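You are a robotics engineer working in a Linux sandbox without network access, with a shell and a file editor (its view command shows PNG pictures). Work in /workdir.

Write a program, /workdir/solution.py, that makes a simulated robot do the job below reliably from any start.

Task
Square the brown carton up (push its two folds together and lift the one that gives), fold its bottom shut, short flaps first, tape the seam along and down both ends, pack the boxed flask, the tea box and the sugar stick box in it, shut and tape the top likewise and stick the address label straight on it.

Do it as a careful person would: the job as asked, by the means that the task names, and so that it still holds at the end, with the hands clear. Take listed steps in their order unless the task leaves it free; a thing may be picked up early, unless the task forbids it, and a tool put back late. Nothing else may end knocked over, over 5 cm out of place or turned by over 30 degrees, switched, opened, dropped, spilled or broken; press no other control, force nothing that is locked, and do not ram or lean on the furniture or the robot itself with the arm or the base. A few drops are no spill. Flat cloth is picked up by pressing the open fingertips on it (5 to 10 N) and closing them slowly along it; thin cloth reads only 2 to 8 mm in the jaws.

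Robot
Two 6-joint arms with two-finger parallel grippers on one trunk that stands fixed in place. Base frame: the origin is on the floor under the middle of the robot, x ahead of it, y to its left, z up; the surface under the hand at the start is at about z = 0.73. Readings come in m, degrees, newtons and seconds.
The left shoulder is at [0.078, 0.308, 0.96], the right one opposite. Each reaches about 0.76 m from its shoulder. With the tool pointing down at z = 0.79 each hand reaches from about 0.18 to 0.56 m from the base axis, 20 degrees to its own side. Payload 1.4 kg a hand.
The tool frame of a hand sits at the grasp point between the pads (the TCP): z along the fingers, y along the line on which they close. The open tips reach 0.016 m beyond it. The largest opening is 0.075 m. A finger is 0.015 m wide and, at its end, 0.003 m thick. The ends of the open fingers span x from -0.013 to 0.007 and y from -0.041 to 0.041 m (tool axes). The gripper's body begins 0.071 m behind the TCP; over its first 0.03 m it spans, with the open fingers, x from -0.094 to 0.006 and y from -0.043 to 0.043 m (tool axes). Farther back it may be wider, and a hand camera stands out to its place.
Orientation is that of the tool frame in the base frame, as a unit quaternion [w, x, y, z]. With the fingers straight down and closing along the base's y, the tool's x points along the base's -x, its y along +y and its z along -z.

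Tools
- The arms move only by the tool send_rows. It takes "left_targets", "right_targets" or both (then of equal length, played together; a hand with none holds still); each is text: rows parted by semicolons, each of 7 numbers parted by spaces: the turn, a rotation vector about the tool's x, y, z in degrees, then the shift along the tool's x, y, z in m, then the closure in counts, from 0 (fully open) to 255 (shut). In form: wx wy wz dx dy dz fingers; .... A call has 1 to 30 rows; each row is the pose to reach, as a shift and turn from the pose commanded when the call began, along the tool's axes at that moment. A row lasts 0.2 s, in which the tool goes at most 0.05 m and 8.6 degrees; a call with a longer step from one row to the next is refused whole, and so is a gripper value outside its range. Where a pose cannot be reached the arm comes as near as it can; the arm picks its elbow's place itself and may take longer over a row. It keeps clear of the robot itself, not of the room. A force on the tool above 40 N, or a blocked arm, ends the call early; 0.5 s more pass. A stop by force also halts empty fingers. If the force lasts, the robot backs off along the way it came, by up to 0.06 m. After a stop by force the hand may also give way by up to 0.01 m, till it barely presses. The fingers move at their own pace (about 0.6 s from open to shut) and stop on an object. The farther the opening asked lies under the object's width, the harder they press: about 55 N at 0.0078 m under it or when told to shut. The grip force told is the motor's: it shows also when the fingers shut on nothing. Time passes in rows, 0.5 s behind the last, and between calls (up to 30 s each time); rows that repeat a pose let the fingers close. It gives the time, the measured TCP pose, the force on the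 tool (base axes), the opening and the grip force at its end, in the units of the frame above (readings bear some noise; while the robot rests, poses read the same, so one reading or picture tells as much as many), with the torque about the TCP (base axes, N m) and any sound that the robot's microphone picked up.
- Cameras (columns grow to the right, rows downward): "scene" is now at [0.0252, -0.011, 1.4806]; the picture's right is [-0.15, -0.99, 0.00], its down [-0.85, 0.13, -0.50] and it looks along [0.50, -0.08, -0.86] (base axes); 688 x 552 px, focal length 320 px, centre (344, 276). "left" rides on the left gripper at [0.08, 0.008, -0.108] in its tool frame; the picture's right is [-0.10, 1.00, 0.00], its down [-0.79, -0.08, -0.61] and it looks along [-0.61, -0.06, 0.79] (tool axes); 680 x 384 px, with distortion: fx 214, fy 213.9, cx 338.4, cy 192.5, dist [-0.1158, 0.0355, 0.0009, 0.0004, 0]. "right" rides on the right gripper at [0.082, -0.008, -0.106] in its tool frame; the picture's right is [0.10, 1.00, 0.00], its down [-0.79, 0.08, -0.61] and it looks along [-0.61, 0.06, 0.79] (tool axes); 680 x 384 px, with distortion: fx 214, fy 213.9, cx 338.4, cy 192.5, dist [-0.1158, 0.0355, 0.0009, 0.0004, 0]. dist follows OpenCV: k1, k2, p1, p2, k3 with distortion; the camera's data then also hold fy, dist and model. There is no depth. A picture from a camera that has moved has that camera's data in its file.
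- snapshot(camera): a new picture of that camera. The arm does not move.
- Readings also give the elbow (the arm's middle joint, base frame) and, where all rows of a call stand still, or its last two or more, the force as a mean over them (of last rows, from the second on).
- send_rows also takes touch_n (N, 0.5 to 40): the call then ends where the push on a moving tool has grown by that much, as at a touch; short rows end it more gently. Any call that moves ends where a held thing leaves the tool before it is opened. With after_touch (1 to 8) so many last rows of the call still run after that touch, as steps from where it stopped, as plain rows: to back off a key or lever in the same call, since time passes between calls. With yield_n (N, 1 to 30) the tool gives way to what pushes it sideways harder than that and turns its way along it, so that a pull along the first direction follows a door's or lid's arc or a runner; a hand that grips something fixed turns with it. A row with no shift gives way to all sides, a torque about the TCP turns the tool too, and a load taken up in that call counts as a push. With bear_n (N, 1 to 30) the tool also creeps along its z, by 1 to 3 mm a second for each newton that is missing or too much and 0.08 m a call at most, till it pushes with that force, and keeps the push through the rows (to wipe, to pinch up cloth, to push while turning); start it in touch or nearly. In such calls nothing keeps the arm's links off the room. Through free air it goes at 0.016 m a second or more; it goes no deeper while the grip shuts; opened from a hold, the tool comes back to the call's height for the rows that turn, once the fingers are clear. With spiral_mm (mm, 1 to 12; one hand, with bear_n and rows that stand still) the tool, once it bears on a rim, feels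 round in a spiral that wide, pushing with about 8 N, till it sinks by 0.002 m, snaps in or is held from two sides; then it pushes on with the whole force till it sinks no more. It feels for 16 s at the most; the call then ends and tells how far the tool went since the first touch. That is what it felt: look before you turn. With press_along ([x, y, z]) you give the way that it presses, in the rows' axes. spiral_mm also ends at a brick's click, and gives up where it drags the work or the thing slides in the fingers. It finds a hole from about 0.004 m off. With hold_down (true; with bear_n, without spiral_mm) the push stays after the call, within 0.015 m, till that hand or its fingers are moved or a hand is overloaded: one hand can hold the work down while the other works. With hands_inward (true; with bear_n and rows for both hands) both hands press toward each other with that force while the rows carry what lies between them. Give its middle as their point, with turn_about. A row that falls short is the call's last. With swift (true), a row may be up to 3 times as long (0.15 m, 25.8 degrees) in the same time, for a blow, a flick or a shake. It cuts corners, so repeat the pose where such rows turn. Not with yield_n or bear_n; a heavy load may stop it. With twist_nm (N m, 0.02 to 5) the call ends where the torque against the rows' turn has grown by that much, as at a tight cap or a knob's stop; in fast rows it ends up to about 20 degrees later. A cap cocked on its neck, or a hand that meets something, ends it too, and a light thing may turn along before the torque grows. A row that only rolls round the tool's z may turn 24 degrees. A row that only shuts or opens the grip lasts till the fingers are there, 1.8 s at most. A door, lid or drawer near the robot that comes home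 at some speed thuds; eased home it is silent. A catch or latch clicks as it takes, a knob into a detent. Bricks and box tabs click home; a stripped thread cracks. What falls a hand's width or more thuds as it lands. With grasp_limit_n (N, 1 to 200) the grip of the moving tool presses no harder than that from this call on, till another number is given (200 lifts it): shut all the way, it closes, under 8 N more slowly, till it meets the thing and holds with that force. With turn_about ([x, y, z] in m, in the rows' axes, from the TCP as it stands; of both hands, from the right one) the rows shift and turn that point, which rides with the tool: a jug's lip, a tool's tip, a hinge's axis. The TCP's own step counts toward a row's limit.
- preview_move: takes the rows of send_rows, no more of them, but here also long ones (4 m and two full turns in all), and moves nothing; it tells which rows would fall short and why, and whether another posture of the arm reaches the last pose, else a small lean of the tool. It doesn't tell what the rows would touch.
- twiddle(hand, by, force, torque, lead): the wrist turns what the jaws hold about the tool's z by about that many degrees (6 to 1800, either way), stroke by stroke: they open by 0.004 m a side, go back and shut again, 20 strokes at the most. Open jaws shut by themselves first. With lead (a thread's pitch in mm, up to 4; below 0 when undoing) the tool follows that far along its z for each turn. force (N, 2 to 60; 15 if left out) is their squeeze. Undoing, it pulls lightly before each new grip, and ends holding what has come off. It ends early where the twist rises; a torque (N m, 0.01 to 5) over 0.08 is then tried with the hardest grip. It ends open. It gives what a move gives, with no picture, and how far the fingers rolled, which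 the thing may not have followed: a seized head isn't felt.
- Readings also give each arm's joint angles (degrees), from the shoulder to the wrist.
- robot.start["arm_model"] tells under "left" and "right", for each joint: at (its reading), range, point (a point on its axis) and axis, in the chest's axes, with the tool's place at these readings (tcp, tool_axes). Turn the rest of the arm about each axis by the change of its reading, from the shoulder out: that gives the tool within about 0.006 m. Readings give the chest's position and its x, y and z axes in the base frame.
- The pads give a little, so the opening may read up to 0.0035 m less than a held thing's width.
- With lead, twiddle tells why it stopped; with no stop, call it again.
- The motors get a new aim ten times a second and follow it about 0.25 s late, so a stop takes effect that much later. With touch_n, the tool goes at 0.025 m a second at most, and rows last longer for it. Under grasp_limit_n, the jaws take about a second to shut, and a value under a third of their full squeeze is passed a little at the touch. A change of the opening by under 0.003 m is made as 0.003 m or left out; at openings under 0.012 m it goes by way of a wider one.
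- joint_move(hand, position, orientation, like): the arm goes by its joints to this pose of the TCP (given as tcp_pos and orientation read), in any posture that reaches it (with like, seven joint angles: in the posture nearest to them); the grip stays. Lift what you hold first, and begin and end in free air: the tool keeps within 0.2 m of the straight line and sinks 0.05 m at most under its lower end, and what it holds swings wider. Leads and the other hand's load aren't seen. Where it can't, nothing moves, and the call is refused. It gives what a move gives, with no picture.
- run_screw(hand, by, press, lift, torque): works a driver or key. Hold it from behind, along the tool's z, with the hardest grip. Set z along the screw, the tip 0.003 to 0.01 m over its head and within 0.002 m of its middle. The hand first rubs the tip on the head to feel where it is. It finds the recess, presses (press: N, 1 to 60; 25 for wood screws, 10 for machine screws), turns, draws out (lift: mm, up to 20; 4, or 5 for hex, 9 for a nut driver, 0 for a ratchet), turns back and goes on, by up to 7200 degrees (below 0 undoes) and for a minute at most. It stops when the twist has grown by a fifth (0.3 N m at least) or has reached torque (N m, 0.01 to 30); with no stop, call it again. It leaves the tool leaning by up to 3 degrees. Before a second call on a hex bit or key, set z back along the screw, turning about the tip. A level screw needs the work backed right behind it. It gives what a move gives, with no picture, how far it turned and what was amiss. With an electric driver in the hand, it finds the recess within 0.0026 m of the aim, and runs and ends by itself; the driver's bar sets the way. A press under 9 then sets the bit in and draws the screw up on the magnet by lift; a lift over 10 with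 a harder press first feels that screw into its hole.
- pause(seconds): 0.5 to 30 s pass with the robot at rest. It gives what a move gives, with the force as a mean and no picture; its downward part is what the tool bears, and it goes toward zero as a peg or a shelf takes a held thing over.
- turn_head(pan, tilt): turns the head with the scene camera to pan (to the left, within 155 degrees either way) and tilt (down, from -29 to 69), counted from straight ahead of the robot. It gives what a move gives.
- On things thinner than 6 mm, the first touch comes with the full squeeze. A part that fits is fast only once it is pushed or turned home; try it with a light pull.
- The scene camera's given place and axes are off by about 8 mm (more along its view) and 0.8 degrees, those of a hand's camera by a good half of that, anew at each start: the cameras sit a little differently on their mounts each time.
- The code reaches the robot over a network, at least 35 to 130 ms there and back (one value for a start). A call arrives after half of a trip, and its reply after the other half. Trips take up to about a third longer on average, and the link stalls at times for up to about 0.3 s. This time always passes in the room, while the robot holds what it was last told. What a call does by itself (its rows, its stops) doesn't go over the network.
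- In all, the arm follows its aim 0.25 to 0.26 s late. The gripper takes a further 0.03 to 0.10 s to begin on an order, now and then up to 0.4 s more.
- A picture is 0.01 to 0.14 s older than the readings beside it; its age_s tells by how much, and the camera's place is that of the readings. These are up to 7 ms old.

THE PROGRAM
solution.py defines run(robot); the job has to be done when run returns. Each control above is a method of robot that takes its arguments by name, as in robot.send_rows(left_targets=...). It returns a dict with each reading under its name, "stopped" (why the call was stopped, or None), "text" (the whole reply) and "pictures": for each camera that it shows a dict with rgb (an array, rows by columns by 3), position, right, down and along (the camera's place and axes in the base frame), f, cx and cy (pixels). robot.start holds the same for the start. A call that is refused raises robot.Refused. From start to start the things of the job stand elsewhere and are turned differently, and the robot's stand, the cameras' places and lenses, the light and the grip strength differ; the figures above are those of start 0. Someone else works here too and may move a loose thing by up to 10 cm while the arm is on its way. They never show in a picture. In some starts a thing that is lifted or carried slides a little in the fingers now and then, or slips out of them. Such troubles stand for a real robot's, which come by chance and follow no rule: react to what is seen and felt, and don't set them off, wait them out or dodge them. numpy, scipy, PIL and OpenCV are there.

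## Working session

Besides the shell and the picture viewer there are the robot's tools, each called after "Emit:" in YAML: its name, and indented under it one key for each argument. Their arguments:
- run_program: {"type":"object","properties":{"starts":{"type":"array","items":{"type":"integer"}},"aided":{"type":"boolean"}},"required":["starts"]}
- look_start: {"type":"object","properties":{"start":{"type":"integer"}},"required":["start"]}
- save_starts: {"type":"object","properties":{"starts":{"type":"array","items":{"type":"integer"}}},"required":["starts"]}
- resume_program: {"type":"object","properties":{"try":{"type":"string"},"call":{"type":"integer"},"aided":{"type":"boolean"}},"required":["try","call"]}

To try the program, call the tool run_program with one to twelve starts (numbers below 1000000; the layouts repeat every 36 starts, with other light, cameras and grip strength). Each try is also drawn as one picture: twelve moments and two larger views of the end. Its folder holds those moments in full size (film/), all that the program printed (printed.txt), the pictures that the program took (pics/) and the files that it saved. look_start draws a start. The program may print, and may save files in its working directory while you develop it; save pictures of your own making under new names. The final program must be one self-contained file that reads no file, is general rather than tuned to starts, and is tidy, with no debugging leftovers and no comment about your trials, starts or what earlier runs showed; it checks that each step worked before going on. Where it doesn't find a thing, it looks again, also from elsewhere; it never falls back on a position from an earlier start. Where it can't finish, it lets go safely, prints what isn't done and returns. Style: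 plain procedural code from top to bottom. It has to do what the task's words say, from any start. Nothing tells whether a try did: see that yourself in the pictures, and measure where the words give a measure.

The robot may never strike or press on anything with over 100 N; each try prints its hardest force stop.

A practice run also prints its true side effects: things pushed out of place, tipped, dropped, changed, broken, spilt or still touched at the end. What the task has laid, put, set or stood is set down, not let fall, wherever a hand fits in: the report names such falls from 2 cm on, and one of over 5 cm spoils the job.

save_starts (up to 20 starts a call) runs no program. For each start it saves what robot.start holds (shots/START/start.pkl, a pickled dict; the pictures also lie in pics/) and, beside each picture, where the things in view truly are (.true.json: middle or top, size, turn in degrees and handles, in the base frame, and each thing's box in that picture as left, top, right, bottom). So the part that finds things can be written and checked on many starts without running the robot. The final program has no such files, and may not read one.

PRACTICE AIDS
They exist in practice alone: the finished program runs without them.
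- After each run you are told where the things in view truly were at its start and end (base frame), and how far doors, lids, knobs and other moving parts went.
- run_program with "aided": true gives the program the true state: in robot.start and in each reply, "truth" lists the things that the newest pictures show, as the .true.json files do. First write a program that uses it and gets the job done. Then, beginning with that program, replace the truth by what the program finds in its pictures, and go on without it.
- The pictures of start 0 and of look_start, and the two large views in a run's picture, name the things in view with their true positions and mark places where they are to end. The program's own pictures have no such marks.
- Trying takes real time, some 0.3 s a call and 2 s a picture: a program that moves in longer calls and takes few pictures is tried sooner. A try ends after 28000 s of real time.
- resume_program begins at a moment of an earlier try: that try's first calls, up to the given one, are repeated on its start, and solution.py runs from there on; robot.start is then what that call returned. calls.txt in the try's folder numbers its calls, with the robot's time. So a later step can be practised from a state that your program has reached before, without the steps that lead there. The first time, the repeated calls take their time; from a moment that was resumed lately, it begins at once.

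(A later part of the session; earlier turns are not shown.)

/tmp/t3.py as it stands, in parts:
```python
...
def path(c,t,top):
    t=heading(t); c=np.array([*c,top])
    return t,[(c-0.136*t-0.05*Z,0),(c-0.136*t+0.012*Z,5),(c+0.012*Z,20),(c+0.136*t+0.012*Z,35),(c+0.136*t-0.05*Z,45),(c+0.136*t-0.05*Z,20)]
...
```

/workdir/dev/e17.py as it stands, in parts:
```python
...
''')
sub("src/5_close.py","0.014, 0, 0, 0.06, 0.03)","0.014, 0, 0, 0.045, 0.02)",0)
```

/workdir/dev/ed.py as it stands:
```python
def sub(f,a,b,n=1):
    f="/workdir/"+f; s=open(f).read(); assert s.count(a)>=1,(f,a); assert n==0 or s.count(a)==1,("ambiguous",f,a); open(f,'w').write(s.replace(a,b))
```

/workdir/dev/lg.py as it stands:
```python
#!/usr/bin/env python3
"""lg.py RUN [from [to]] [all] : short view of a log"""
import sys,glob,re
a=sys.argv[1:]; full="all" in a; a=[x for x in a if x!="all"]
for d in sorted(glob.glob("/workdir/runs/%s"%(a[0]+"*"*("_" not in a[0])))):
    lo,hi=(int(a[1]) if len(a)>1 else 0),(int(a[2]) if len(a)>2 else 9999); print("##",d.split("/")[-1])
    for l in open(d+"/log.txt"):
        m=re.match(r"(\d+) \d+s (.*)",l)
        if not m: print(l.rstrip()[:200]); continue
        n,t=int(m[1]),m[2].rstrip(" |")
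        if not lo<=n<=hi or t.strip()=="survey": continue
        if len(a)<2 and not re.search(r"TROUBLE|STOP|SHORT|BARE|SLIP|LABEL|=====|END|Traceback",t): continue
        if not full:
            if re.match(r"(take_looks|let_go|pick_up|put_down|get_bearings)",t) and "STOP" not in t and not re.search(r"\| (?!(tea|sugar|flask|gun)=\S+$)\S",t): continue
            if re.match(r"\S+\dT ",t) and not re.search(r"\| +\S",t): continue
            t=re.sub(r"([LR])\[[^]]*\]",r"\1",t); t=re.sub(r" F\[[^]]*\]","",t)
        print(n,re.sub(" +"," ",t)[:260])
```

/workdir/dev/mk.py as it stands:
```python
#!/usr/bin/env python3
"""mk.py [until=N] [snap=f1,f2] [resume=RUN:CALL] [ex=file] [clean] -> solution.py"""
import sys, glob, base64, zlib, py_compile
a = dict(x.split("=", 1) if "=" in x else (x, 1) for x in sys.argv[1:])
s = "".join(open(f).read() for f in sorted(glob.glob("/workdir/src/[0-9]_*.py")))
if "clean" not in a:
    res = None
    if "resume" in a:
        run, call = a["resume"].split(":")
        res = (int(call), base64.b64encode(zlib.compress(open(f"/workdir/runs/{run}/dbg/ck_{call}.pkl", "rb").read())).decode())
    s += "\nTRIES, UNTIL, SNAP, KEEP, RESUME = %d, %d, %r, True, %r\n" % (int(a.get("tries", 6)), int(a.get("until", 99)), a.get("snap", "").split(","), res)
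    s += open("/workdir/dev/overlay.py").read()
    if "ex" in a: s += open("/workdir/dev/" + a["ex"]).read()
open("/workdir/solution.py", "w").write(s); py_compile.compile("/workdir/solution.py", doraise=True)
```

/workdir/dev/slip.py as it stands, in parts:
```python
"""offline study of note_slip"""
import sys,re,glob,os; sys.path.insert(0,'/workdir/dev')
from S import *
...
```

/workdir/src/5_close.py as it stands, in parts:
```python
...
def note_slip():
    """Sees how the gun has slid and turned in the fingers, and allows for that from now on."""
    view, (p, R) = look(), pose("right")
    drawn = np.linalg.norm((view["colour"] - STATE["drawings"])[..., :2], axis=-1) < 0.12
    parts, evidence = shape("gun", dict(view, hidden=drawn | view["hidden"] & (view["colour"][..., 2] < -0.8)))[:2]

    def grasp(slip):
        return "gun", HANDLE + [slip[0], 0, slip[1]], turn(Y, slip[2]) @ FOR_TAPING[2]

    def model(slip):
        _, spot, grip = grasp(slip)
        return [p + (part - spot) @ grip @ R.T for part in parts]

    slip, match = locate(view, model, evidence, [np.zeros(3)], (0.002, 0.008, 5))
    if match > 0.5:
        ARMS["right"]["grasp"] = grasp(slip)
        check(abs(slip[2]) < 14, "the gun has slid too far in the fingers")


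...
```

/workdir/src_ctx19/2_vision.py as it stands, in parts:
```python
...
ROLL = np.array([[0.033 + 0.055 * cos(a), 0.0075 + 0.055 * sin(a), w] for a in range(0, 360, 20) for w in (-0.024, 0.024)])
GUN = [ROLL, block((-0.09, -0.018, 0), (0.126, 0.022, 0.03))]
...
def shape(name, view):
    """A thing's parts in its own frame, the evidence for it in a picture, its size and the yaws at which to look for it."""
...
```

```bash
cd /workdir && cat > /tmp/e2.py <<'EOF'
import sys
sys.path.insert(0,'/workdir/dev')
from ed import sub
sub("src/5_close.py", """    parts, evidence = shape("gun", dict(view, hidden=drawn | view["hidden"] & (view["colour"][..., 2] < -0.8)))[:2]
""", """    evidence = shape("gun", dict(view, hidden=drawn | view["hidden"] & (view["colour"][..., 2] < -0.8)))[1]
    parts = ROLL + 0.026 * Z, GUN[1] + 0.029 * Z
""")
sub("src/5_close.py", "(0.002, 0.008, 5))", "(0.002, 0.008, 3.5))")
EOF
python3 /tmp/e2.py; python3 dev/lg.py 115_start13; python3 dev/lg.py 115_start45
```

```text
## 115_start13
0 ===== 0 find the things real 0s
30 ===== 1 square the carton real 45s
63 pick_up:1057 |L e[0,0,0] r0 o33.3 | STOP stopped in row 6 (left hand): the held thing left the tool; the commanded pose is now the measured one
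68 ===== 1 square the carton real 119s
120 SHORT pop_open:1322 left row 2 (row 2: the arm would meet the robot's body; short by 0.004 m and 0.0 degrees)
121 SHORT pop_open:1324 left row 1 (row 1: the arm would meet the robot's body; short by 0.009 m and 0.0 degrees)
122 SHORT pop_open:1324 left row 1 (row 1: the arm would meet the robot's body; short by 0.008 m and 1.0 degrees)
123 TROUBLE pop_open:1330 the fingers aren't at the folds
130 ===== 1 square the carton real 244s
163 ===== 2 stand it bottom up real 319s
175 ===== 3 shut and tape the bottom real 346s
248  SLIP [2,0,-5] -1.0 err[6,-1,-2] tilt 89.7 err[4,-4,0] tilt 90.7 true 90
298  BARE 0
300  BARE 0
301 ===== 4 lay it on its end real 668s
316 ===== 5 stand it upright real 698s
328 ===== 6 pack the flask real 724s
348 ===== 7 pack the tea real 761s
368 ===== 8 pack the sugar real 798s
388 ===== 9 shut and tape the top real 835s
402 TROUBLE fold_short_flaps:1623 a short flap doesn't go down
408 ===== 9 shut and tape the top real 892s
461  SLIP [0,0,1] -2.5 err[3,-6,-2] tilt 89.7 err[5,-3,-2] tilt 92.2 true 91
511  BARE 0
513  BARE 0
514 ===== 10 put the gun back real 1202s
530 ===== 11 stick the label on real 1227s
534  LABEL 0.92 [513,60] 0 true [513,60,805] -90
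556  LABEL 0.75 [518,-146] -33 true [521,-146,835] -123
556 END real 1292s
## 115_start45
0 ===== 0 find the things real 0s
30 ===== 1 square the carton real 48s
88 TROUBLE pop_open:1330 the fingers aren't at the folds
95 ===== 1 square the carton real 191s
145 ===== 2 stand it bottom up real 312s
157 ===== 3 shut and tape the bottom real 339s
230  SLIP [-1,0,3] -4.6 err[1,-4,-8] tilt 89.7 err[5,2,-9] tilt 94.2 true 91
255  SLIP [0,0,6] -6.4 err[-1,-9,-9] tilt 89.8 err[4,1,-9] tilt 96.3 true 94
304  BARE 32
306  BARE 0
307 TROUBLE shut_and_tape:1942 the tape has a gap
309 ===== 3 shut and tape the bottom real 728s
313  BARE 34
315  BARE 0
320 TROUBLE command:214 the right arm doesn't reach
321 let_go:1099 |R e[0,0,0] r0 o74.9 | STOP the right arm doesn't reach
325 ===== 3 shut and tape the bottom real 748s
329  BARE 32
331  BARE 2
336 TROUBLE command:214 the right arm doesn't reach
337 let_go:1099 |R e[0,0,0] r0 o74.9 | STOP the right arm doesn't reach
341 ===== 3 shut and tape the bottom real 767s
345  BARE 34
347  BARE 0
352 TROUBLE command:214 the right arm doesn't reach
353 let_go:1099 |R e[0,0,0] r0 o74.9 | STOP the right arm doesn't reach
357 ===== 3 shut and tape the bottom real 786s
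361  BARE 32
363  BARE 0
368 TROUBLE command:214 the right arm doesn't reach
369 let_go:1099 |R e[0,0,0] r0 o74.9 | STOP the right arm doesn't reach
372 END real 805s
```

```bash
cd /workdir && python3 dev/lg.py 115_start45 30 100 | cut -c1-260 | grep -v "T |" | head -60; python3 dev/lg.py 115_start13 392 404 | cut -c1-260
```

```text
## 115_start45
30  calib right [-1.5,0.9,0.2,1.8,-2.1,-0.1] [4,3,4] [-2,-4,-13,-7,3,2]
30 ===== 1 square the carton real 48s
31  plan gun back=[540,-494]11(0.8) gun=[420,-500]65(0.8) shut upright=[475,-150]5(0.8) tape upright=[500,-150]55(0.8) shut bottom up=[435,-150]5(0.8) tape bottom up=[480,-130]60(0.8) pack=[420,-60]35(0.8) lift=[500,-130]60(0.8) on end=[410,-110]0(0.8) square=
33  find [flask 0.76 [372,194] -91 err [-6,-1] -1]
38  find [tea 0.58 [523,299] -5 err [19,-1] 2]
38  find
38  find
40  find [tea 0.60 [500,300] -6 err [-4,0] 1]
40  find
40  find
46  find [sugar 0.84 [494,122] -0 err [-4,0] -0]
51  find
51  find
51  find [flask 0.78 [372,337] 84 err [-2,1] 0]
53  find
53  find
53  find
59  find [tea 0.84 [501,300] -8 err [-3,0] -1]
64  find
64  find
64  find [sugar 0.80 [563,410] 19 err [-2,2] -0]
66  find
66  find
66  find
75  find
76 through:1220 |L e[1,-1,3] r1 o74.9 |R e[1,0,3] r0 o74.9
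77 through:1220 |L e[-1,0,1] r0 o74.9 |R e[-3,-1,-2] r1 o74.9
78 through:1220 |L e[1,-4,3] r1 o74.9 |R e[3,1,-1] r1 o74.9 | C=[440,-22,732,-72,0]
79 through:1220 |L e[-1,1,-7] r1 o74.9 |R e[-3,0,-8] r1 o74.9
82  survey [flat 0.90 [460,-103] 18]
85  find
86 pop_open:1322 |L e[1,2,-1] r1 o0.0 |R e[1,-1,4] r1 o19.4
87 pop_open:1324 |L e[9,-3,10] r3 o0.0 |R e[0,-1,-3] r0 o19.2 | tea=[473,199,751,167,0]
88 pop_open:1327 |L e[10,-3,10] r4 o0.0 |R e[-4,11,1] r3 o19.2 | C=[431,5,732,-73,0]
88 TROUBLE pop_open:1330 the fingers aren't at the folds
90 let_go:1099 |L e[-1,-1,0] r0 o14.9 |R e[-19,37,4] r9 o19.4 | tea=[473,203,751,170,0] C=[427,22,732,-76,0]
95  find [flat 0.89 [442,-61] 14]
95 ===== 1 square the carton real 191s
96  survey [tea 0.74 [470,203] -10 err [-3,0] 0]
96  plan lift=[500,-130]60(0.8) 0.3s
98  find [tea 0.87 [471,202] -10 err [-2,-1] 0]
## 115_start13
392  carton fold_short_flaps:1606 upright 0.86 [344,-19] 39 sh1 err [1,3] 0
396 square_by_short_flaps:1592 |L e[2,1,3] r1 o74.5 |R e[1,0,3] r0 o74.9
397 square_by_short_flaps:1597 |L e[0,2,2] r0 o3.2 |R e[0,-1,0] r0 o3.2
398 square_by_short_flaps:1599 |L e[-32,26,0] r8 o5.9 |R e[-10,21,-1] r5 o3.8 | C=[340,-155,786,101,91] flask=[485,-145,765,101,1] tea=[431,-143,760,-79,1] sugar=[377,-197,758,100,1] lt=-6 rt=6
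399 square_by_short_flaps:1601 |L e[1,-1,3] r1 o39.9 |R e[0,2,-3] r1 o39.9 | C=[347,-162,782,99,90] flask=[493,-156,764,99,0] tea=[438,-152,758,-81,0] sugar=[383,-204,755,98,0] lt=-1 rt=1
400 fold_short_flaps:1619 |L e[1,0,7] r1 o74.9 |R e[-1,1,2] r0 o74.9
401 fold_short_flaps:1621 |L e[-6,5,15] r2 o74.9 |R e[10,-15,13] r4 o74.5 | lt=29
402 fold_short_flaps:1622 |L e[-7,17,35] r5 o74.9 |R e[10,-22,20] r6 o74.5 | rt=-5
402 TROUBLE fold_short_flaps:1623 a short flap doesn't go down
404 let_go:1099 |L e[-1,2,-5] r0 o74.9 |R e[10,-22,20] r6 o74.5 | rt=-1
```

```bash
cd /workdir && python3 dev/mk.py tries=5 && python3 -m py_compile solution.py
```

```text
(no output)
```

Emit:
run_program:
  starts: [32,11,45,50,51,54,65,67,38,43,46,66]
  aided: true

```text
start 32: the program ran to its end; ended at 900 s after 489 calls; force stops 0; side effects: none; picture: runs/116_start32/film.png
truly, at the start (base frame, m): brown carton middle [0.488, -0.265, 0.732], turned -90.0 degrees; boxed flask middle [0.385, 0.025, 0.757], turned 85.0 degrees; brown carton inside top [0.443, -0.265, 0.818], turned -90.0 degrees; tea box middle [0.492, 0.088, 0.751], turned -139.0 degrees; sugar stick box middle [0.509, -0.048, 0.747], turned -119.0 degrees; address label middle [0.613, 0.01, 0.805], turned -90.0 degrees; brown carton left bottom flap middle [0.398, -0.23, 0.739], turned to 0.0 degrees (shut 90.0, open 0.0); brown carton front bottom flap middle [0.394, -0.265, 0.732], turned to 0.0 degrees (shut 90.0, open 0.0); brown carton left wall middle [0.488, -0.23, 0.739], turned to 2.0 degrees (shut 90.0, open 0.0); brown carton back bottom flap middle [0.394, -0.435, 0.742], turned to 0.0 degrees (shut 90.0, open 0.0); brown carton left top flap middle [0.578, -0.23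, 0.739], turned to 0.0 degrees (shut 90.0, open 0.0); brown carton back wall middle [0.488, -0.435, 0.742], turned to 178.0 degrees (shut 90.0, open 0.0); brown carton front top flap middle [0.582, -0.265, 0.732], turned to 0.0 degrees (shut 90.0, open 0.0); brown carton back top flap middle [0.582, -0.435, 0.742], turned to 0.0 degrees (shut 90.0, open 0.0); label feeder middle [0.639, 0.01, 0.767], turned -90.0 degrees
truly, at the end (base frame, m): brown carton middle [0.408, -0.308, 0.782], turned 161.0 degrees; sugar stick box middle [0.477, -0.295, 0.755], turned -19.0 degrees; address label middle [0.451, -0.185, 0.836], turned -110.0 degrees; brown carton front top flap middle [0.422, -0.267, 0.833], turned to 90.2 degrees (shut 90.0, open 0.0); brown carton right top flap middle [0.36, -0.199, 0.829], turned to 89.9 degrees (shut 90.0, open 0.0)
truly, parts that move: brown carton left bottom flap turns from 90 (shut) to 0 (open) degrees: 0 at the start, 0 to 123.1 on the way, 89.7 at the end; brown carton front bottom flap turns from 90 (shut) to 0 (open) degrees: 0 at the start, -1.4 to 90.3 on the way, 90 at the end; brown carton left wall turns from 90 (shut) to 0 (open) degrees: 2 at the start, 2 to 135 on the way, 88.7 at the end; brown carton back bottom flap turns from 90 (shut) to 0 (open) degrees: 0 at the start, -9.2 to 90.3 on the way, 90 at the end; brown carton left top flap turns from 90 (shut) to 0 (open) degrees: 0 at the start, -2.9 to 112.2 on the way, 90 at the end; brown carton back wall turns from 90 (shut) to 0 (open) degrees: 178 at the start, 45 to 178 on the way, 91.3 at the end; brown carton front top flap turns from 90 (shut) to 0 (open) degrees: 0 at the start, -3.2 to 90.3 on the way, 90.2 at the end; brown carton back top flap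 turns from 90 (shut) to 0 (open) degrees: 0 at the start, -1.4 to 90.3 on the way, 90.2 at the end
The carton is packed, taped and labelled.

start 11: the program ran to its end; ended at 696 s after 361 calls; force stops 1, the hardest at 40 N; side effects: wp tea was dropped, not set down; tea box was let fall 5 cm into its place; picture: runs/116_start11/film.png
truly, at the start (base frame, m): boxed flask middle [0.258, 0.119, 0.757], turned -94.0 degrees; brown carton inside top [0.381, -0.093, 0.818], turned -95.0 degrees; tea box middle [0.413, 0.252, 0.751], turned -170.0 degrees; sugar stick box middle [0.381, 0.102, 0.747], turned -4.0 degrees; address label middle [0.55, 0.119, 0.805], turned -78.0 degrees; brown carton back bottom flap middle [0.316, -0.258, 0.742], turned to 0.0 degrees (shut 90.0, open 0.0); brown carton back wall middle [0.409, -0.266, 0.742], turned to 178.0 degrees (shut 90.0, open 0.0); brown carton front bottom flap middle [0.332, -0.088, 0.732], turned to 0.0 degrees (shut 90.0, open 0.0); brown carton left bottom flap middle [0.339, -0.054, 0.739], turned to 0.0 degrees (shut 90.0, open 0.0); brown carton left wall middle [0.428, -0.062, 0.739], turned to 2.0 degrees (shut 90.0, open 0.0); brown carton back top flap middle [0.503, -0.275, 0.742], turned to 0.0 degrees (shut 90.0, open 0.0); brown carton front top flap middle [0.518, -0.106, 0.732], turned to 0.0 degrees (shut 90.0, open 0.0); brown carton left top flap middle [0.518, -0.071, 0.739], turned to 0.0 degrees (shut 90.0, open 0.0); label feeder middle [0.575, 0.124, 0.767], turned -78.0 degrees; leaflet middle [0.722, -0.221, 0.863], turned -75.0 degrees
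truly, at the end (base frame, m): brown carton middle [0.329, -0.11, 0.782], turned 126.0 degrees; boxed flask middle [0.453, -0.036, 0.764], turned -53.0 degrees; brown carton inside top [0.399, -0.059, 0.738], turned 126.0 degrees; tea box middle [0.504, 0.223, 0.787], turned 101.0 degrees; sugar stick box middle [0.326, 0.342, 0.747], turned 11.0 degrees; address label middle [0.55, 0.119, 0.805], turned -78.0 degrees; red tape gun middle [0.426, -0.506, 0.759], turned 65.0 degrees
truly, parts that move: brown carton back bottom flap turns from 90 (shut) to 0 (open) degrees: 0 at the start, -7.6 to 90.3 on the way, 90.2 at the end; brown carton back wall turns from 90 (shut) to 0 (open) degrees: 178 at the start, 74.3 to 178 on the way, 90.3 at the end; brown carton front bottom flap turns from 90 (shut) to 0 (open) degrees: 0 at the start, -3.5 to 90.3 on the way, 90.2 at the end; brown carton left bottom flap turns from 90 (shut) to 0 (open) degrees: 0 at the start, 0 to 122.8 on the way, 89.9 at the end; brown carton left wall turns from 90 (shut) to 0 (open) degrees: 2 at the start, 2 to 105.7 on the way, 89.7 at the end; brown carton back top flap turns from 90 (shut) to 0 (open) degrees: 0 at the start, -0.8 to 1.2 on the way, 0.3 at the end; brown carton front top flap turns from 90 (shut) to 0 (open) degrees: 0 at the start, 0 to 5 on the way, 0.1 at the end; brown carton left top flap turns from 90 (shut) to 0 (open) degrees: 0 at the start, -3.3 to 9.8 on the way, -1.5 at the end
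Trying to pack the tea: stopped in row 5 (left hand): the held thing left the tool; the commanded pose is now the measured one.
Trying to pack the tea: the fingers don't get down beside the tea.
Trying to pack the tea: the fingers don't get down beside the tea.
Trying to pack the tea: stopped in row 3 (left hand): the force on the tool passed its limit at 40 N (the readings are from after the stop); the commanded pose is now the measured one.
Trying to pack the tea: the fingers don't get down beside the tea.
Not done: pack the tea, pack the sugar, shut and tape the top, put the gun back, stick the label on.

start 45: the program ran to its end; ended at 903 s after 479 calls; force stops 0; side effects: none; picture: runs/116_start45/film.png
truly, at the start (base frame, m): boxed flask middle [0.378, 0.195, 0.757], turned -90.0 degrees; brown carton inside top [0.487, -0.056, 0.818], turned -95.0 degrees; tea box middle [0.504, 0.3, 0.751], turned 173.0 degrees; sugar stick box middle [0.498, 0.122, 0.747], turned 0.0 degrees; address label middle [0.613, 0.21, 0.805], turned -90.0 degrees; brown carton front bottom flap middle [0.438, -0.051, 0.732], turned to 0.0 degrees (shut 90.0, open 0.0); brown carton left bottom flap middle [0.445, -0.016, 0.739], turned to 0.0 degrees (shut 90.0, open 0.0); brown carton back bottom flap middle [0.422, -0.22, 0.742], turned to 0.0 degrees (shut 90.0, open 0.0); brown carton left wall middle [0.535, -0.025, 0.739], turned to 2.0 degrees (shut 90.0, open 0.0); brown carton back wall middle [0.516, -0.229, 0.742], turned to 178.0 degrees (shut 90.0, open 0.0); label feeder middle [0.639, 0.21, 0.767], turned -90.0 degrees; brown carton left top flap middle [0.624, -0.033, 0.739], turned to 0.0 degrees (shut 90.0, open 0.0);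 brown carton back top flap middle [0.609, -0.238, 0.742], turned to 0.0 degrees (shut 90.0, open 0.0)
truly, at the end (base frame, m): brown carton middle [0.447, -0.249, 0.782], turned 148.0 degrees; sugar stick box middle [0.515, -0.253, 0.755], turned -33.0 degrees; address label middle [0.508, -0.135, 0.835], turned -123.0 degrees
truly, parts that move: brown carton front bottom flap turns from 90 (shut) to 0 (open) degrees: 0 at the start, -1.9 to 90.3 on the way, 90 at the end; brown carton left bottom flap turns from 90 (shut) to 0 (open) degrees: 0 at the start, -0.6 to 148.2 on the way, 89.8 at the end; brown carton back bottom flap turns from 90 (shut) to 0 (open) degrees: 0 at the start, -7.7 to 90.3 on the way, 90 at the end; brown carton left wall turns from 90 (shut) to 0 (open) degrees: 2 at the start, 2 to 109.7 on the way, 87.7 at the end; brown carton back wall turns from 90 (shut) to 0 (open) degrees: 178 at the start, 70.3 to 178 on the way, 92.3 at the end; brown carton left top flap turns from 90 (shut) to 0 (open) degrees: 0 at the start, -3.5 to 115.1 on the way, 90 at the end; brown carton back top flap turns from 90 (shut) to 0 (open) degrees: 0 at the start, -0.9 to 90.3 on the way, 90.2 at the end; brown carton front top flap turns from 90 (shut) to 0 (open) degrees: 0 at the start, -1.5 to 90.3 on the way, 90.2 at the end
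The carton is packed, taped and labelled.

start 50: the program ran to its end; ended at 1000 s after 536 calls; force stops 0; side effects: none; picture: runs/116_start50/film.png
truly, at the start (base frame, m): boxed flask middle [0.309, 0.176, 0.757], turned -90.0 degrees; brown carton inside top [0.396, -0.087, 0.818], turned -105.0 degrees; tea box middle [0.41, 0.232, 0.751], turned -85.0 degrees; sugar stick box middle [0.568, 0.097, 0.747], turned 5.0 degrees; address label middle [0.618, 0.211, 0.805], turned -91.0 degrees; brown carton front bottom flap middle [0.348, -0.074, 0.732], turned to 0.0 degrees (shut 90.0, open 0.0); brown carton back bottom flap middle [0.304, -0.238, 0.742], turned to 0.0 degrees (shut 90.0, open 0.0); brown carton left bottom flap middle [0.361, -0.041, 0.739], turned to 0.0 degrees (shut 90.0, open 0.0); brown carton back wall middle [0.395, -0.262, 0.742], turned to 178.0 degrees (shut 90.0, open 0.0); brown carton left wall middle [0.448, -0.064, 0.739], turned to 2.0 degrees (shut 90.0, open 0.0); brown carton front top flap middle [0.53, -0.123, 0.732], turned to 0.0 degrees (shut 90.0, open 0.0); brown carton left top flap middle [0.535, -0.088, 0.739], turned to 0.0 degrees (shut 90.0, open 0.0); brown carton back top flap middle [0.485, -0.287, 0.742], turned to 0.0 degrees (shut 90.0, open 0.0); label feeder middle [0.644, 0.211, 0.767], turned -91.0 degrees
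truly, at the end (base frame, m): brown carton middle [0.429, -0.212, 0.782], turned 154.0 degrees; brown carton inside top [0.467, -0.134, 0.738], turned 154.0 degrees; sugar stick box middle [0.503, -0.208, 0.755], turned -26.0 degrees; address label middle [0.491, -0.095, 0.835], turned -116.0 degrees
truly, parts that move: brown carton front bottom flap turns from 90 (shut) to 0 (open) degrees: 0 at the start, -1.5 to 90.3 on the way, 90 at the end; brown carton back bottom flap turns from 90 (shut) to 0 (open) degrees: 0 at the start, -7.7 to 90.3 on the way, 90 at the end; brown carton left bottom flap turns from 90 (shut) to 0 (open) degrees: 0 at the start, 0 to 119.8 on the way, 89.8 at the end; brown carton back wall turns from 90 (shut) to 0 (open) degrees: 178 at the start, 66.9 to 178 on the way, 88.5 at the end; brown carton left wall turns from 90 (shut) to 0 (open) degrees: 2 at the start, 2 to 113.1 on the way, 91.5 at the end; brown carton front top flap turns from 90 (shut) to 0 (open) degrees: 0 at the start, -2.2 to 90.3 on the way, 90.2 at the end; brown carton left top flap turns from 90 (shut) to 0 (open) degrees: 0 at the start, -3.5 to 115.1 on the way, 90 at the end; brown carton back top flap turns from 90 (shut) to 0 (open) degrees: 0 at the start, -1.3 to 90.3 on the way, 90.2 at the end
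The carton is packed, taped and labelled.

start 51: the program ran to its end; ended at 897 s after 493 calls; force stops 0; side effects: none; picture: runs/116_start51/film.png
truly, at the start (base frame, m): brown carton middle [0.449, -0.279, 0.732], turned -81.0 degrees; boxed flask middle [0.358, 0.031, 0.757], turned -94.0 degrees; brown carton inside top [0.405, -0.286, 0.818], turned -81.0 degrees; tea box middle [0.484, 0.11, 0.751], turned -26.0 degrees; sugar stick box middle [0.523, -0.069, 0.747], turned 8.0 degrees; address label middle [0.62, 0.083, 0.805], turned -96.0 degrees; brown carton left bottom flap middle [0.355, -0.258, 0.739], turned to 0.0 degrees (shut 90.0, open 0.0); brown carton front bottom flap middle [0.357, -0.293, 0.732], turned to 0.0 degrees (shut 90.0, open 0.0); brown carton left wall middle [0.444, -0.244, 0.739], turned to 2.0 degrees (shut 90.0, open 0.0); brown carton back bottom flap middle [0.382, -0.461, 0.742], turned to 0.0 degrees (shut 90.0, open 0.0); brown carton back wall middle [0.475, -0.447, 0.742], turned to 178.0 degrees (shut 90.0, open 0.0); brown carton left top flap middle [0.533, -0.231, 0.739], turned to 0.0 degrees (shut 90.0, open 0.0); brown carton front top flap middle [0.542, -0.265, 0.732], turned to 0.0 degrees (shut 90.0, open 0.0); brown carton back top flap middle [0.568, -0.433, 0.742], turned to 0.0 degrees (shut 90.0, open 0.0)
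truly, at the end (base frame, m): brown carton middle [0.426, -0.235, 0.782], turned 153.0 degrees; brown carton inside top [0.466, -0.158, 0.738], turned 153.0 degrees; sugar stick box middle [0.495, -0.233, 0.755], turned -26.0 degrees; address label middle [0.481, -0.118, 0.835], turned -118.0 degrees; red tape gun middle [0.543, -0.619, 0.759], turned 23.0 degrees
truly, parts that move: brown carton left bottom flap turns from 90 (shut) to 0 (open) degrees: 0 at the start, -0.1 to 121.6 on the way, 89.7 at the end; brown carton front bottom flap turns from 90 (shut) to 0 (open) degrees: 0 at the start, -1.5 to 90.3 on the way, 90 at the end; brown carton left wall turns from 90 (shut) to 0 (open) degrees: 2 at the start, 2 to 102.1 on the way, 87.7 at the end; brown carton back bottom flap turns from 90 (shut) to 0 (open) degrees: 0 at the start, -8 to 90.3 on the way, 90 at the end; brown carton back wall turns from 90 (shut) to 0 (open) degrees: 178 at the start, 77.9 to 178 on the way, 92.3 at the end; brown carton left top flap turns from 90 (shut) to 0 (open) degrees: 0 at the start, -1.8 to 112.2 on the way, 90 at the end; brown carton front top flap turns from 90 (shut) to 0 (open) degrees: 0 at the start, -3 to 90.3 on the way, 90.2 at the end; brown carton back top flap turns from 90 (shut) to 0 (open) degrees: 0 at the start, -1.6 to 90.3 on the way, 90.2 at the end
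The carton is packed, taped and labelled.

start 54: the program ran to its end; ended at 975 s after 542 calls; force stops 0; side effects: none; picture: runs/116_start54/film.png
truly, at the start (base frame, m): boxed flask middle [0.385, 0.124, 0.757], turned -87.0 degrees; brown carton inside top [0.444, -0.186, 0.818], turned -73.0 degrees; tea box middle [0.515, 0.17, 0.751], turned 89.0 degrees; sugar stick box middle [0.508, 0.028, 0.747], turned 25.0 degrees; address label middle [0.677, 0.02, 0.805], turned -88.0 degrees; brown carton left bottom flap middle [0.39, -0.166, 0.739], turned to 0.0 degrees (shut 90.0, open 0.0); brown carton front bottom flap middle [0.397, -0.201, 0.732], turned to 0.0 degrees (shut 90.0, open 0.0); brown carton left wall middle [0.476, -0.14, 0.739], turned to 2.0 degrees (shut 90.0, open 0.0); brown carton back bottom flap middle [0.446, -0.363, 0.742], turned to 0.0 degrees (shut 90.0, open 0.0); brown carton left top flap middle [0.562, -0.114, 0.739], turned to 0.0 degrees (shut 90.0, open 0.0); brown carton back wall middle [0.536, -0.336, 0.742], turned to 178.0 degrees (shut 90.0, open 0.0); brown carton front top flap middle [0.576, -0.146, 0.732], turned to 0.0 degrees (shut 90.0, open 0.0); label feeder middle [0.703, 0.021, 0.767], turned -88.0 degrees
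truly, at the end (base frame, m): brown carton middle [0.4, -0.27, 0.782], turned 159.0 degrees; sugar stick box middle [0.467, -0.259, 0.755], turned -19.0 degrees; address label middle [0.442, -0.146, 0.835], turned -112.0 degrees; brown carton front top flap middle [0.416, -0.23, 0.833], turned to 90.2 degrees (shut 90.0, open 0.0)
truly, parts that move: brown carton left bottom flap turns from 90 (shut) to 0 (open) degrees: 0 at the start, -0.2 to 120.7 on the way, 89.8 at the end; brown carton front bottom flap turns from 90 (shut) to 0 (open) degrees: 0 at the start, -0.6 to 90.3 on the way, 90 at the end; brown carton left wall turns from 90 (shut) to 0 (open) degrees: 2 at the start, 2 to 106.4 on the way, 87.7 at the end; brown carton back bottom flap turns from 90 (shut) to 0 (open) degrees: 0 at the start, -9.2 to 90.3 on the way, 90 at the end; brown carton left top flap turns from 90 (shut) to 0 (open) degrees: 0 at the start, -2.5 to 111.8 on the way, 90 at the end; brown carton back wall turns from 90 (shut) to 0 (open) degrees: 178 at the start, 73.6 to 178 on the way, 92.3 at the end; brown carton front top flap turns from 90 (shut) to 0 (open) degrees: 0 at the start, -2.9 to 90.3 on the way, 90.2 at the end; brown carton back top flap turns from 90 (shut) to 0 (open) degrees: 0 at the start, -1.6 to 90.3 on the way, 90.2 at the end
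Trying to square the carton: stopped in row 7 (left hand): the held thing left the tool; the commanded pose is now the measured one.
Starting the strip: the gun has slid too far in the fingers.
The carton is packed, taped and labelled.

start 65: the program ran to its end; ended at 890 s after 476 calls; force stops 0; side effects: none; picture: runs/116_start65/film.png
truly, at the start (base frame, m): boxed flask middle [0.328, 0.122, 0.757], turned -75.0 degrees; brown carton inside top [0.393, -0.165, 0.818], turned -90.0 degrees; tea box middle [0.445, 0.217, 0.751], turned 129.0 degrees; sugar stick box middle [0.455, 0.063, 0.747], turned 171.0 degrees; address label middle [0.563, 0.11, 0.805], turned -90.0 degrees; brown carton left bottom flap middle [0.348, -0.13, 0.739], turned to 0.0 degrees (shut 90.0, open 0.0); brown carton front bottom flap middle [0.344, -0.165, 0.732], turned to 0.0 degrees (shut 90.0, open 0.0); brown carton left wall middle [0.438, -0.13, 0.739], turned to 2.0 degrees (shut 90.0, open 0.0); brown carton back bottom flap middle [0.344, -0.335, 0.742], turned to 0.0 degrees (shut 90.0, open 0.0); brown carton left top flap middle [0.528, -0.13, 0.739], turned to 0.0 degrees (shut 90.0, open 0.0); brown carton back wall middle [0.438, -0.335, 0.742], turned to 178.0 degrees (shut 90.0, open 0.0); brown carton front top flap middle [0.532, -0.165, 0.732], turned to 0.0 degrees (shut 90.0, open 0.0); brown carton back top flap middle [0.532, -0.335, 0.742], turned to 0.0 degrees (shut 90.0, open 0.0); label feeder middle [0.589, 0.11, 0.767], turned -90.0 degrees
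truly, at the end (base frame, m): brown carton middle [0.406, -0.237, 0.782], turned 155.0 degrees; brown carton inside top [0.443, -0.158, 0.738], turned 155.0 degrees; sugar stick box middle [0.478, -0.236, 0.755], turned 153.0 degrees; address label middle [0.458, -0.124, 0.836], turned -117.0 degrees; red tape gun middle [0.495, -0.599, 0.759], turned 11.0 degrees
truly, parts that move: brown carton left bottom flap turns from 90 (shut) to 0 (open) degrees: 0 at the start, 0 to 121.1 on the way, 89.8 at the end; brown carton front bottom flap turns from 90 (shut) to 0 (open) degrees: 0 at the start, -1.8 to 90.3 on the way, 90 at the end; brown carton left wall turns from 90 (shut) to 0 (open) degrees: 2 at the start, 2 to 104.3 on the way, 90.8 at the end; brown carton back bottom flap turns from 90 (shut) to 0 (open) degrees: 0 at the start, -7.7 to 90.3 on the way, 90 at the end; brown carton left top flap turns from 90 (shut) to 0 (open) degrees: 0 at the start, -4.2 to 111.9 on the way, 90 at the end; brown carton back wall turns from 90 (shut) to 0 (open) degrees: 178 at the start, 75.7 to 178 on the way, 89.2 at the end; brown carton front top flap turns from 90 (shut) to 0 (open) degrees: 0 at the start, -3.3 to 90.3 on the way, 90.2 at the end; brown carton back top flap turns from 90 (shut) to 0 (open) degrees: 0 at the start, -1.5 to 90.3 on the way, 90.2 at the end
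The carton is packed, taped and labelled.

start 67: the program ran to its end; ended at 871 s after 487 calls; force stops 0; side effects: none; picture: runs/116_start67/film.png
truly, at the start (base frame, m): boxed flask middle [0.33, 0.092, 0.757], turned -86.0 degrees; brown carton inside top [0.411, -0.19, 0.818], turned -90.0 degrees; tea box middle [0.498, 0.159, 0.751], turned -161.0 degrees; sugar stick box middle [0.429, 0.009, 0.747], turned 86.0 degrees; address label middle [0.638, 0.005, 0.805], turned -93.0 degrees; brown carton left bottom flap middle [0.366, -0.155, 0.739], turned to 0.0 degrees (shut 90.0, open 0.0); brown carton front bottom flap middle [0.362, -0.19, 0.732], turned to 0.0 degrees (shut 90.0, open 0.0); brown carton left wall middle [0.456, -0.154, 0.739], turned to 2.0 degrees (shut 90.0, open 0.0); brown carton back bottom flap middle [0.363, -0.36, 0.742], turned to 0.0 degrees (shut 90.0, open 0.0); brown carton back wall middle [0.456, -0.359, 0.742], turned to 178.0 degrees (shut 90.0, open 0.0); brown carton left top flap middle [0.545, -0.154, 0.739], turned to 0.0 degrees (shut 90.0, open 0.0); brown carton front top flap middle [0.55, -0.189, 0.732], turned to 0.0 degrees (shut 90.0, open 0.0); brown carton back top flap middle [0.55, -0.359, 0.742], turned to 0.0 degrees (shut 90.0, open 0.0)
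truly, at the end (base frame, m): brown carton middle [0.438, -0.303, 0.782], turned 161.0 degrees; sugar stick box middle [0.509, -0.292, 0.755], turned 163.0 degrees; address label middle [0.481, -0.177, 0.836], turned -109.0 degrees; brown carton front top flap middle [0.452, -0.262, 0.833], turned to 90.2 degrees (shut 90.0, open 0.0); red tape gun middle [0.516, -0.657, 0.759], turned 15.0 degrees; brown carton right top flap middle [0.389, -0.193, 0.829], turned to 90.0 degrees (shut 90.0, open 0.0)
truly, parts that move: brown carton left bottom flap turns from 90 (shut) to 0 (open) degrees: 0 at the start, 0 to 125.9 on the way, 89.7 at the end; brown carton front bottom flap turns from 90 (shut) to 0 (open) degrees: 0 at the start, -0.5 to 90.3 on the way, 90 at the end; brown carton left wall turns from 90 (shut) to 0 (open) degrees: 2 at the start, 2 to 105.1 on the way, 87.7 at the end; brown carton back bottom flap turns from 90 (shut) to 0 (open) degrees: 0 at the start, -8.1 to 90.3 on the way, 90 at the end; brown carton back wall turns from 90 (shut) to 0 (open) degrees: 178 at the start, 74.9 to 178 on the way, 92.3 at the end; brown carton left top flap turns from 90 (shut) to 0 (open) degrees: 0 at the start, -1.4 to 115.2 on the way, 90 at the end; brown carton front top flap turns from 90 (shut) to 0 (open) degrees: 0 at the start, -3.3 to 90.3 on the way, 90.2 at the end; brown carton back top flap turns from 90 (shut) to 0 (open) degrees: 0 at the start, -1 to 90.3 on the way, 90.2 at the end
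Trying to pack the tea: stopped in row 6 (left hand): the held thing left the tool; the commanded pose is now the measured one.
The carton is packed, taped and labelled.

start 38: the program ran to its end; ended at 1166 s after 628 calls; force stops 0; side effects: none; picture: runs/116_start38/film.png
truly, at the start (base frame, m): boxed flask middle [0.399, 0.099, 0.757], turned 90.0 degrees; brown carton inside top [0.493, -0.215, 0.818], turned -90.0 degrees; tea box middle [0.518, 0.171, 0.751], turned 33.0 degrees; sugar stick box middle [0.548, -0.028, 0.747], turned 0.0 degrees; address label middle [0.663, 0.06, 0.805], turned -90.0 degrees; brown carton left bottom flap middle [0.448, -0.18, 0.739], turned to 0.0 degrees (shut 90.0, open 0.0); brown carton front bottom flap middle [0.444, -0.215, 0.732], turned to 0.0 degrees (shut 90.0, open 0.0); brown carton left wall middle [0.538, -0.18, 0.739], turned to 2.0 degrees (shut 90.0, open 0.0); brown carton back bottom flap middle [0.444, -0.385, 0.742], turned to 0.0 degrees (shut 90.0, open 0.0); brown carton back wall middle [0.538, -0.385, 0.742], turned to 178.0 degrees (shut 90.0, open 0.0); brown carton left top flap middle [0.628, -0.18, 0.739], turned to 0.0 degrees (shut 90.0, open 0.0)
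truly, at the end (base frame, m): brown carton middle [0.468, -0.148, 0.866], turned -29.0 degrees; boxed flask middle [0.407, 0.239, 0.757], turned 96.0 degrees; brown carton inside top [0.51, -0.072, 0.911], turned -29.0 degrees; tea box middle [0.554, 0.179, 0.751], turned -24.0 degrees; sugar stick box middle [0.599, 0.259, 0.747], turned -19.0 degrees; address label middle [0.663, 0.06, 0.805], turned -90.0 degrees; red tape gun middle [0.45, -0.47, 0.759], turned 65.0 degrees
truly, parts that move: brown carton left bottom flap turns from 90 (shut) to 0 (open) degrees: 0 at the start, -1.3 to 110.6 on the way, 89.9 at the end; brown carton front bottom flap turns from 90 (shut) to 0 (open) degrees: 0 at the start, -1.4 to 90.3 on the way, 90.2 at the end; brown carton left wall turns from 90 (shut) to 0 (open) degrees: 2 at the start, 2 to 101.8 on the way, 89.3 at the end; brown carton back bottom flap turns from 90 (shut) to 0 (open) degrees: 0 at the start, -8.8 to 90.3 on the way, 90.2 at the end; brown carton back wall turns from 90 (shut) to 0 (open) degrees: 178 at the start, 78.2 to 178 on the way, 90.7 at the end; brown carton left top flap turns from 90 (shut) to 0 (open) degrees: 0 at the start, 0 to 1.8 on the way, 0.3 at the end; brown carton front top flap turns from 90 (shut) to 0 (open) degrees: 0 at the start, -1.9 to 7.8 on the way, 0.9 at the end; brown carton back top flap turns from 90 (shut) to 0 (open) degrees: 0 at the start, -1.3 to 1.9 on the way, -0.5 at the end
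Trying to shut and tape the bottom: the tape has a gap.
Trying to shut and tape the bottom: the tape has a gap.
Trying to shut and tape the bottom: the tape has a gap.
Trying to shut and tape the bottom: the tape has a gap.
Trying to shut and tape the bottom: the carton was moved.
Not done: shut and tape the bottom, lay it on its end, stand it upright, pack the flask, pack the tea, pack the sugar, shut and tape the top, put the gun back, stick the label on.

start 43: the program ran to its end; ended at 882 s after 477 calls; force stops 0; side effects: none; picture: runs/116_start43/film.png
truly, at the start (base frame, m): brown carton middle [0.433, -0.155, 0.732], turned -85.0 degrees; boxed flask middle [0.375, 0.236, 0.757], turned 98.0 degrees; brown carton inside top [0.388, -0.159, 0.818], turned -85.0 degrees; tea box middle [0.51, 0.205, 0.751], turned 96.0 degrees; sugar stick box middle [0.418, 0.051, 0.747], turned 24.0 degrees; address label middle [0.653, 0.177, 0.805], turned -79.0 degrees; brown carton left bottom flap middle [0.34, -0.128, 0.739], turned to 0.0 degrees (shut 90.0, open 0.0); brown carton front bottom flap middle [0.339, -0.163, 0.732], turned to 0.0 degrees (shut 90.0, open 0.0); brown carton left wall middle [0.429, -0.12, 0.739], turned to 2.0 degrees (shut 90.0, open 0.0); brown carton back bottom flap middle [0.354, -0.332, 0.742], turned to 0.0 degrees (shut 90.0, open 0.0); brown carton left top flap middle [0.519, -0.111, 0.739], turned to 0.0 degrees (shut 90.0, open 0.0); brown carton front top flap middle [0.526, -0.146, 0.732], turned to 0.0 degrees (shut 90.0, open 0.0); brown carton back wall middle [0.448, -0.324, 0.742], turned to 178.0 degrees (shut 90.0, open 0.0); label feeder middle [0.679, 0.182, 0.767], turned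 -79.0 degrees; brown carton back top flap middle [0.541, -0.315, 0.742], turned to 0.0 degrees (shut 90.0, open 0.0)
truly, at the end (base frame, m): brown carton middle [0.433, -0.21, 0.782], turned 151.0 degrees; brown carton inside top [0.475, -0.134, 0.738], turned 151.0 degrees; sugar stick box middle [0.503, -0.212, 0.755], turned -28.0 degrees; address label middle [0.494, -0.096, 0.835], turned -118.0 degrees
truly, parts that move: brown carton left bottom flap turns from 90 (shut) to 0 (open) degrees: 0 at the start, -0.5 to 124.5 on the way, 89.8 at the end; brown carton front bottom flap turns from 90 (shut) to 0 (open) degrees: 0 at the start, -0.8 to 90.3 on the way, 90 at the end; brown carton left wall turns from 90 (shut) to 0 (open) degrees: 2 at the start, 2 to 106 on the way, 87.8 at the end; brown carton back bottom flap turns from 90 (shut) to 0 (open) degrees: 0 at the start, -7.6 to 90.3 on the way, 90 at the end; brown carton left top flap turns from 90 (shut) to 0 (open) degrees: 0 at the start, -1.5 to 112.1 on the way, 90 at the end; brown carton front top flap turns from 90 (shut) to 0 (open) degrees: 0 at the start, -2.8 to 90.3 on the way, 90.2 at the end; brown carton back wall turns from 90 (shut) to 0 (open) degrees: 178 at the start, 74 to 178 on the way, 92.3 at the end; brown carton back top flap turns from 90 (shut) to 0 (open) degrees: 0 at the start, -1.3 to 90.3 on the way, 90.2 at the end
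Trying to pack the flask: stopped in row 6 (left hand): the held thing left the tool; the commanded pose is now the measured one.
The carton is packed, taped and labelled.

start 46: the program ran to its end; ended at 917 s after 495 calls; force stops 0; side effects: sugar stick box was let fall 2 cm into its place; picture: runs/116_start46/film.png
truly, at the start (base frame, m): brown carton middle [0.296, -0.214, 0.732], turned -83.0 degrees; boxed flask middle [0.263, 0.082, 0.757], turned -78.0 degrees; brown carton inside top [0.252, -0.219, 0.818], turned -83.0 degrees; tea box middle [0.392, 0.043, 0.751], turned -12.0 degrees; sugar stick box middle [0.541, -0.094, 0.747], turned 30.0 degrees; address label middle [0.539, 0.059, 0.805], turned -86.0 degrees; brown carton left wall middle [0.292, -0.179, 0.739], turned to 2.0 degrees (shut 90.0, open 0.0); brown carton left top flap middle [0.381, -0.168, 0.739], turned to 0.0 degrees (shut 90.0, open 0.0); brown carton front top flap middle [0.389, -0.203, 0.732], turned to 0.0 degrees (shut 90.0, open 0.0); brown carton left bottom flap middle [0.203, -0.189, 0.739], turned to 0.0 degrees (shut 90.0, open 0.0); brown carton front bottom flap middle [0.203, -0.225, 0.732], turned to 0.0 degrees (shut 90.0, open 0.0); brown carton back wall middle [0.316, -0.382, 0.742], turned to 178.0 degrees (shut 90.0, open 0.0); brown carton back top flap middle [0.409, -0.372, 0.742], turned to 0.0 degrees (shut 90.0, open 0.0); brown carton back bottom flap middle [0.223, -0.393, 0.742], turned to 0.0 degrees (shut 90.0, open 0.0); label feeder middle [0.565, 0.061, 0.767], turned -86.0 degrees
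truly, at the end (base frame, m): brown carton middle [0.405, -0.298, 0.782], turned 151.0 degrees; sugar stick box middle [0.469, -0.294, 0.755], turned 151.0 degrees; address label middle [0.468, -0.176, 0.835], turned -120.0 degrees; brown carton front top flap middle [0.426, -0.26, 0.833], turned to 90.2 degrees (shut 90.0, open 0.0); red tape gun middle [0.506, -0.677, 0.759], turned -6.0 degrees
truly, parts that move: brown carton left wall turns from 90 (shut) to 0 (open) degrees: 2 at the start, 2 to 104 on the way, 87.7 at the end; brown carton left top flap turns from 90 (shut) to 0 (open) degrees: 0 at the start, -3.7 to 115.2 on the way, 89.9 at the end; brown carton front top flap turns from 90 (shut) to 0 (open) degrees: 0 at the start, -3.5 to 90.3 on the way, 90.2 at the end; brown carton left bottom flap turns from 90 (shut) to 0 (open) degrees: 0 at the start, -0.4 to 119.3 on the way, 89.7 at the end; brown carton front bottom flap turns from 90 (shut) to 0 (open) degrees: 0 at the start, -0.3 to 90.3 on the way, 90 at the end; brown carton back wall turns from 90 (shut) to 0 (open) degrees: 178 at the start, 76 to 178 on the way, 92.3 at the end; brown carton back top flap turns from 90 (shut) to 0 (open) degrees: 0 at the start, -1.3 to 90.3 on the way, 90.2 at the end; brown carton back bottom flap turns from 90 (shut) to 0 (open) degrees: 0 at the start, -7.9 to 90.3 on the way, 90 at the end
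The carton is packed, taped and labelled.

start 66: the program ran to its end; ended at 911 s after 497 calls; force stops 0; side effects: none; picture: runs/116_start66/film.png
truly, at the start (base frame, m): brown carton middle [0.488, -0.265, 0.732], turned -90.0 degrees; boxed flask middle [0.384, 0.037, 0.757], turned 102.0 degrees; brown carton inside top [0.443, -0.265, 0.818], turned -90.0 degrees; tea box middle [0.496, -0.017, 0.751], turned 80.0 degrees; sugar stick box middle [0.386, -0.103, 0.747], turned 177.0 degrees; address label middle [0.613, 0.01, 0.805], turned -90.0 degrees; brown carton left bottom flap middle [0.398, -0.23, 0.739], turned to 0.0 degrees (shut 90.0, open 0.0); brown carton front bottom flap middle [0.394, -0.265, 0.732], turned to 0.0 degrees (shut 90.0, open 0.0); brown carton left wall middle [0.488, -0.23, 0.739], turned to 2.0 degrees (shut 90.0, open 0.0); brown carton back bottom flap middle [0.394, -0.435, 0.742], turned to 0.0 degrees (shut 90.0, open 0.0); brown carton back wall middle [0.488, -0.435, 0.742], turned to 178.0 degrees (shut 90.0, open 0.0); brown carton left top flap middle [0.578, -0.23, 0.739], turned to 0.0 degrees (shut 90.0, open 0.0); brown carton front top flap middle [0.582, -0.265, 0.732], turned to 0.0 degrees (shut 90.0, open 0.0); brown carton back top flap middle [0.582, -0.435, 0.742], turned to 0.0 degrees (shut 90.0, open 0.0)
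truly, at the end (base frame, m): brown carton middle [0.406, -0.302, 0.782], turned 164.0 degrees; sugar stick box middle [0.477, -0.287, 0.755], turned 165.0 degrees; address label middle [0.439, -0.175, 0.835], turned -108.0 degrees; brown carton front top flap middle [0.418, -0.26, 0.833], turned to 90.2 degrees (shut 90.0, open 0.0); brown carton right top flap middle [0.353, -0.194, 0.829], turned to 89.9 degrees (shut 90.0, open 0.0); brown carton right wall middle [0.311, -0.183, 0.782], turned to 88.1 degrees (shut 90.0, open 0.0)
truly, parts that move: brown carton left bottom flap turns from 90 (shut) to 0 (open) degrees: 0 at the start, 0 to 124.1 on the way, 89.8 at the end; brown carton front bottom flap turns from 90 (shut) to 0 (open) degrees: 0 at the start, 0 to 90.3 on the way, 90 at the end; brown carton left wall turns from 90 (shut) to 0 (open) degrees: 2 at the start, 2 to 101.1 on the way, 88.1 at the end; brown carton back bottom flap turns from 90 (shut) to 0 (open) degrees: 0 at the start, -8.3 to 90.3 on the way, 90 at the end; brown carton back wall turns from 90 (shut) to 0 (open) degrees: 178 at the start, 78.9 to 178 on the way, 91.9 at the end; brown carton left top flap turns from 90 (shut) to 0 (open) degrees: 0 at the start, -1.4 to 112 on the way, 90 at the end; brown carton front top flap turns from 90 (shut) to 0 (open) degrees: 0 at the start, -3.2 to 90.3 on the way, 90.2 at the end; brown carton back top flap turns from 90 (shut) to 0 (open) degrees: 0 at the start, -0.8 to 90.3 on the way, 90.2 at the end
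The carton is packed, taped and labelled.
```

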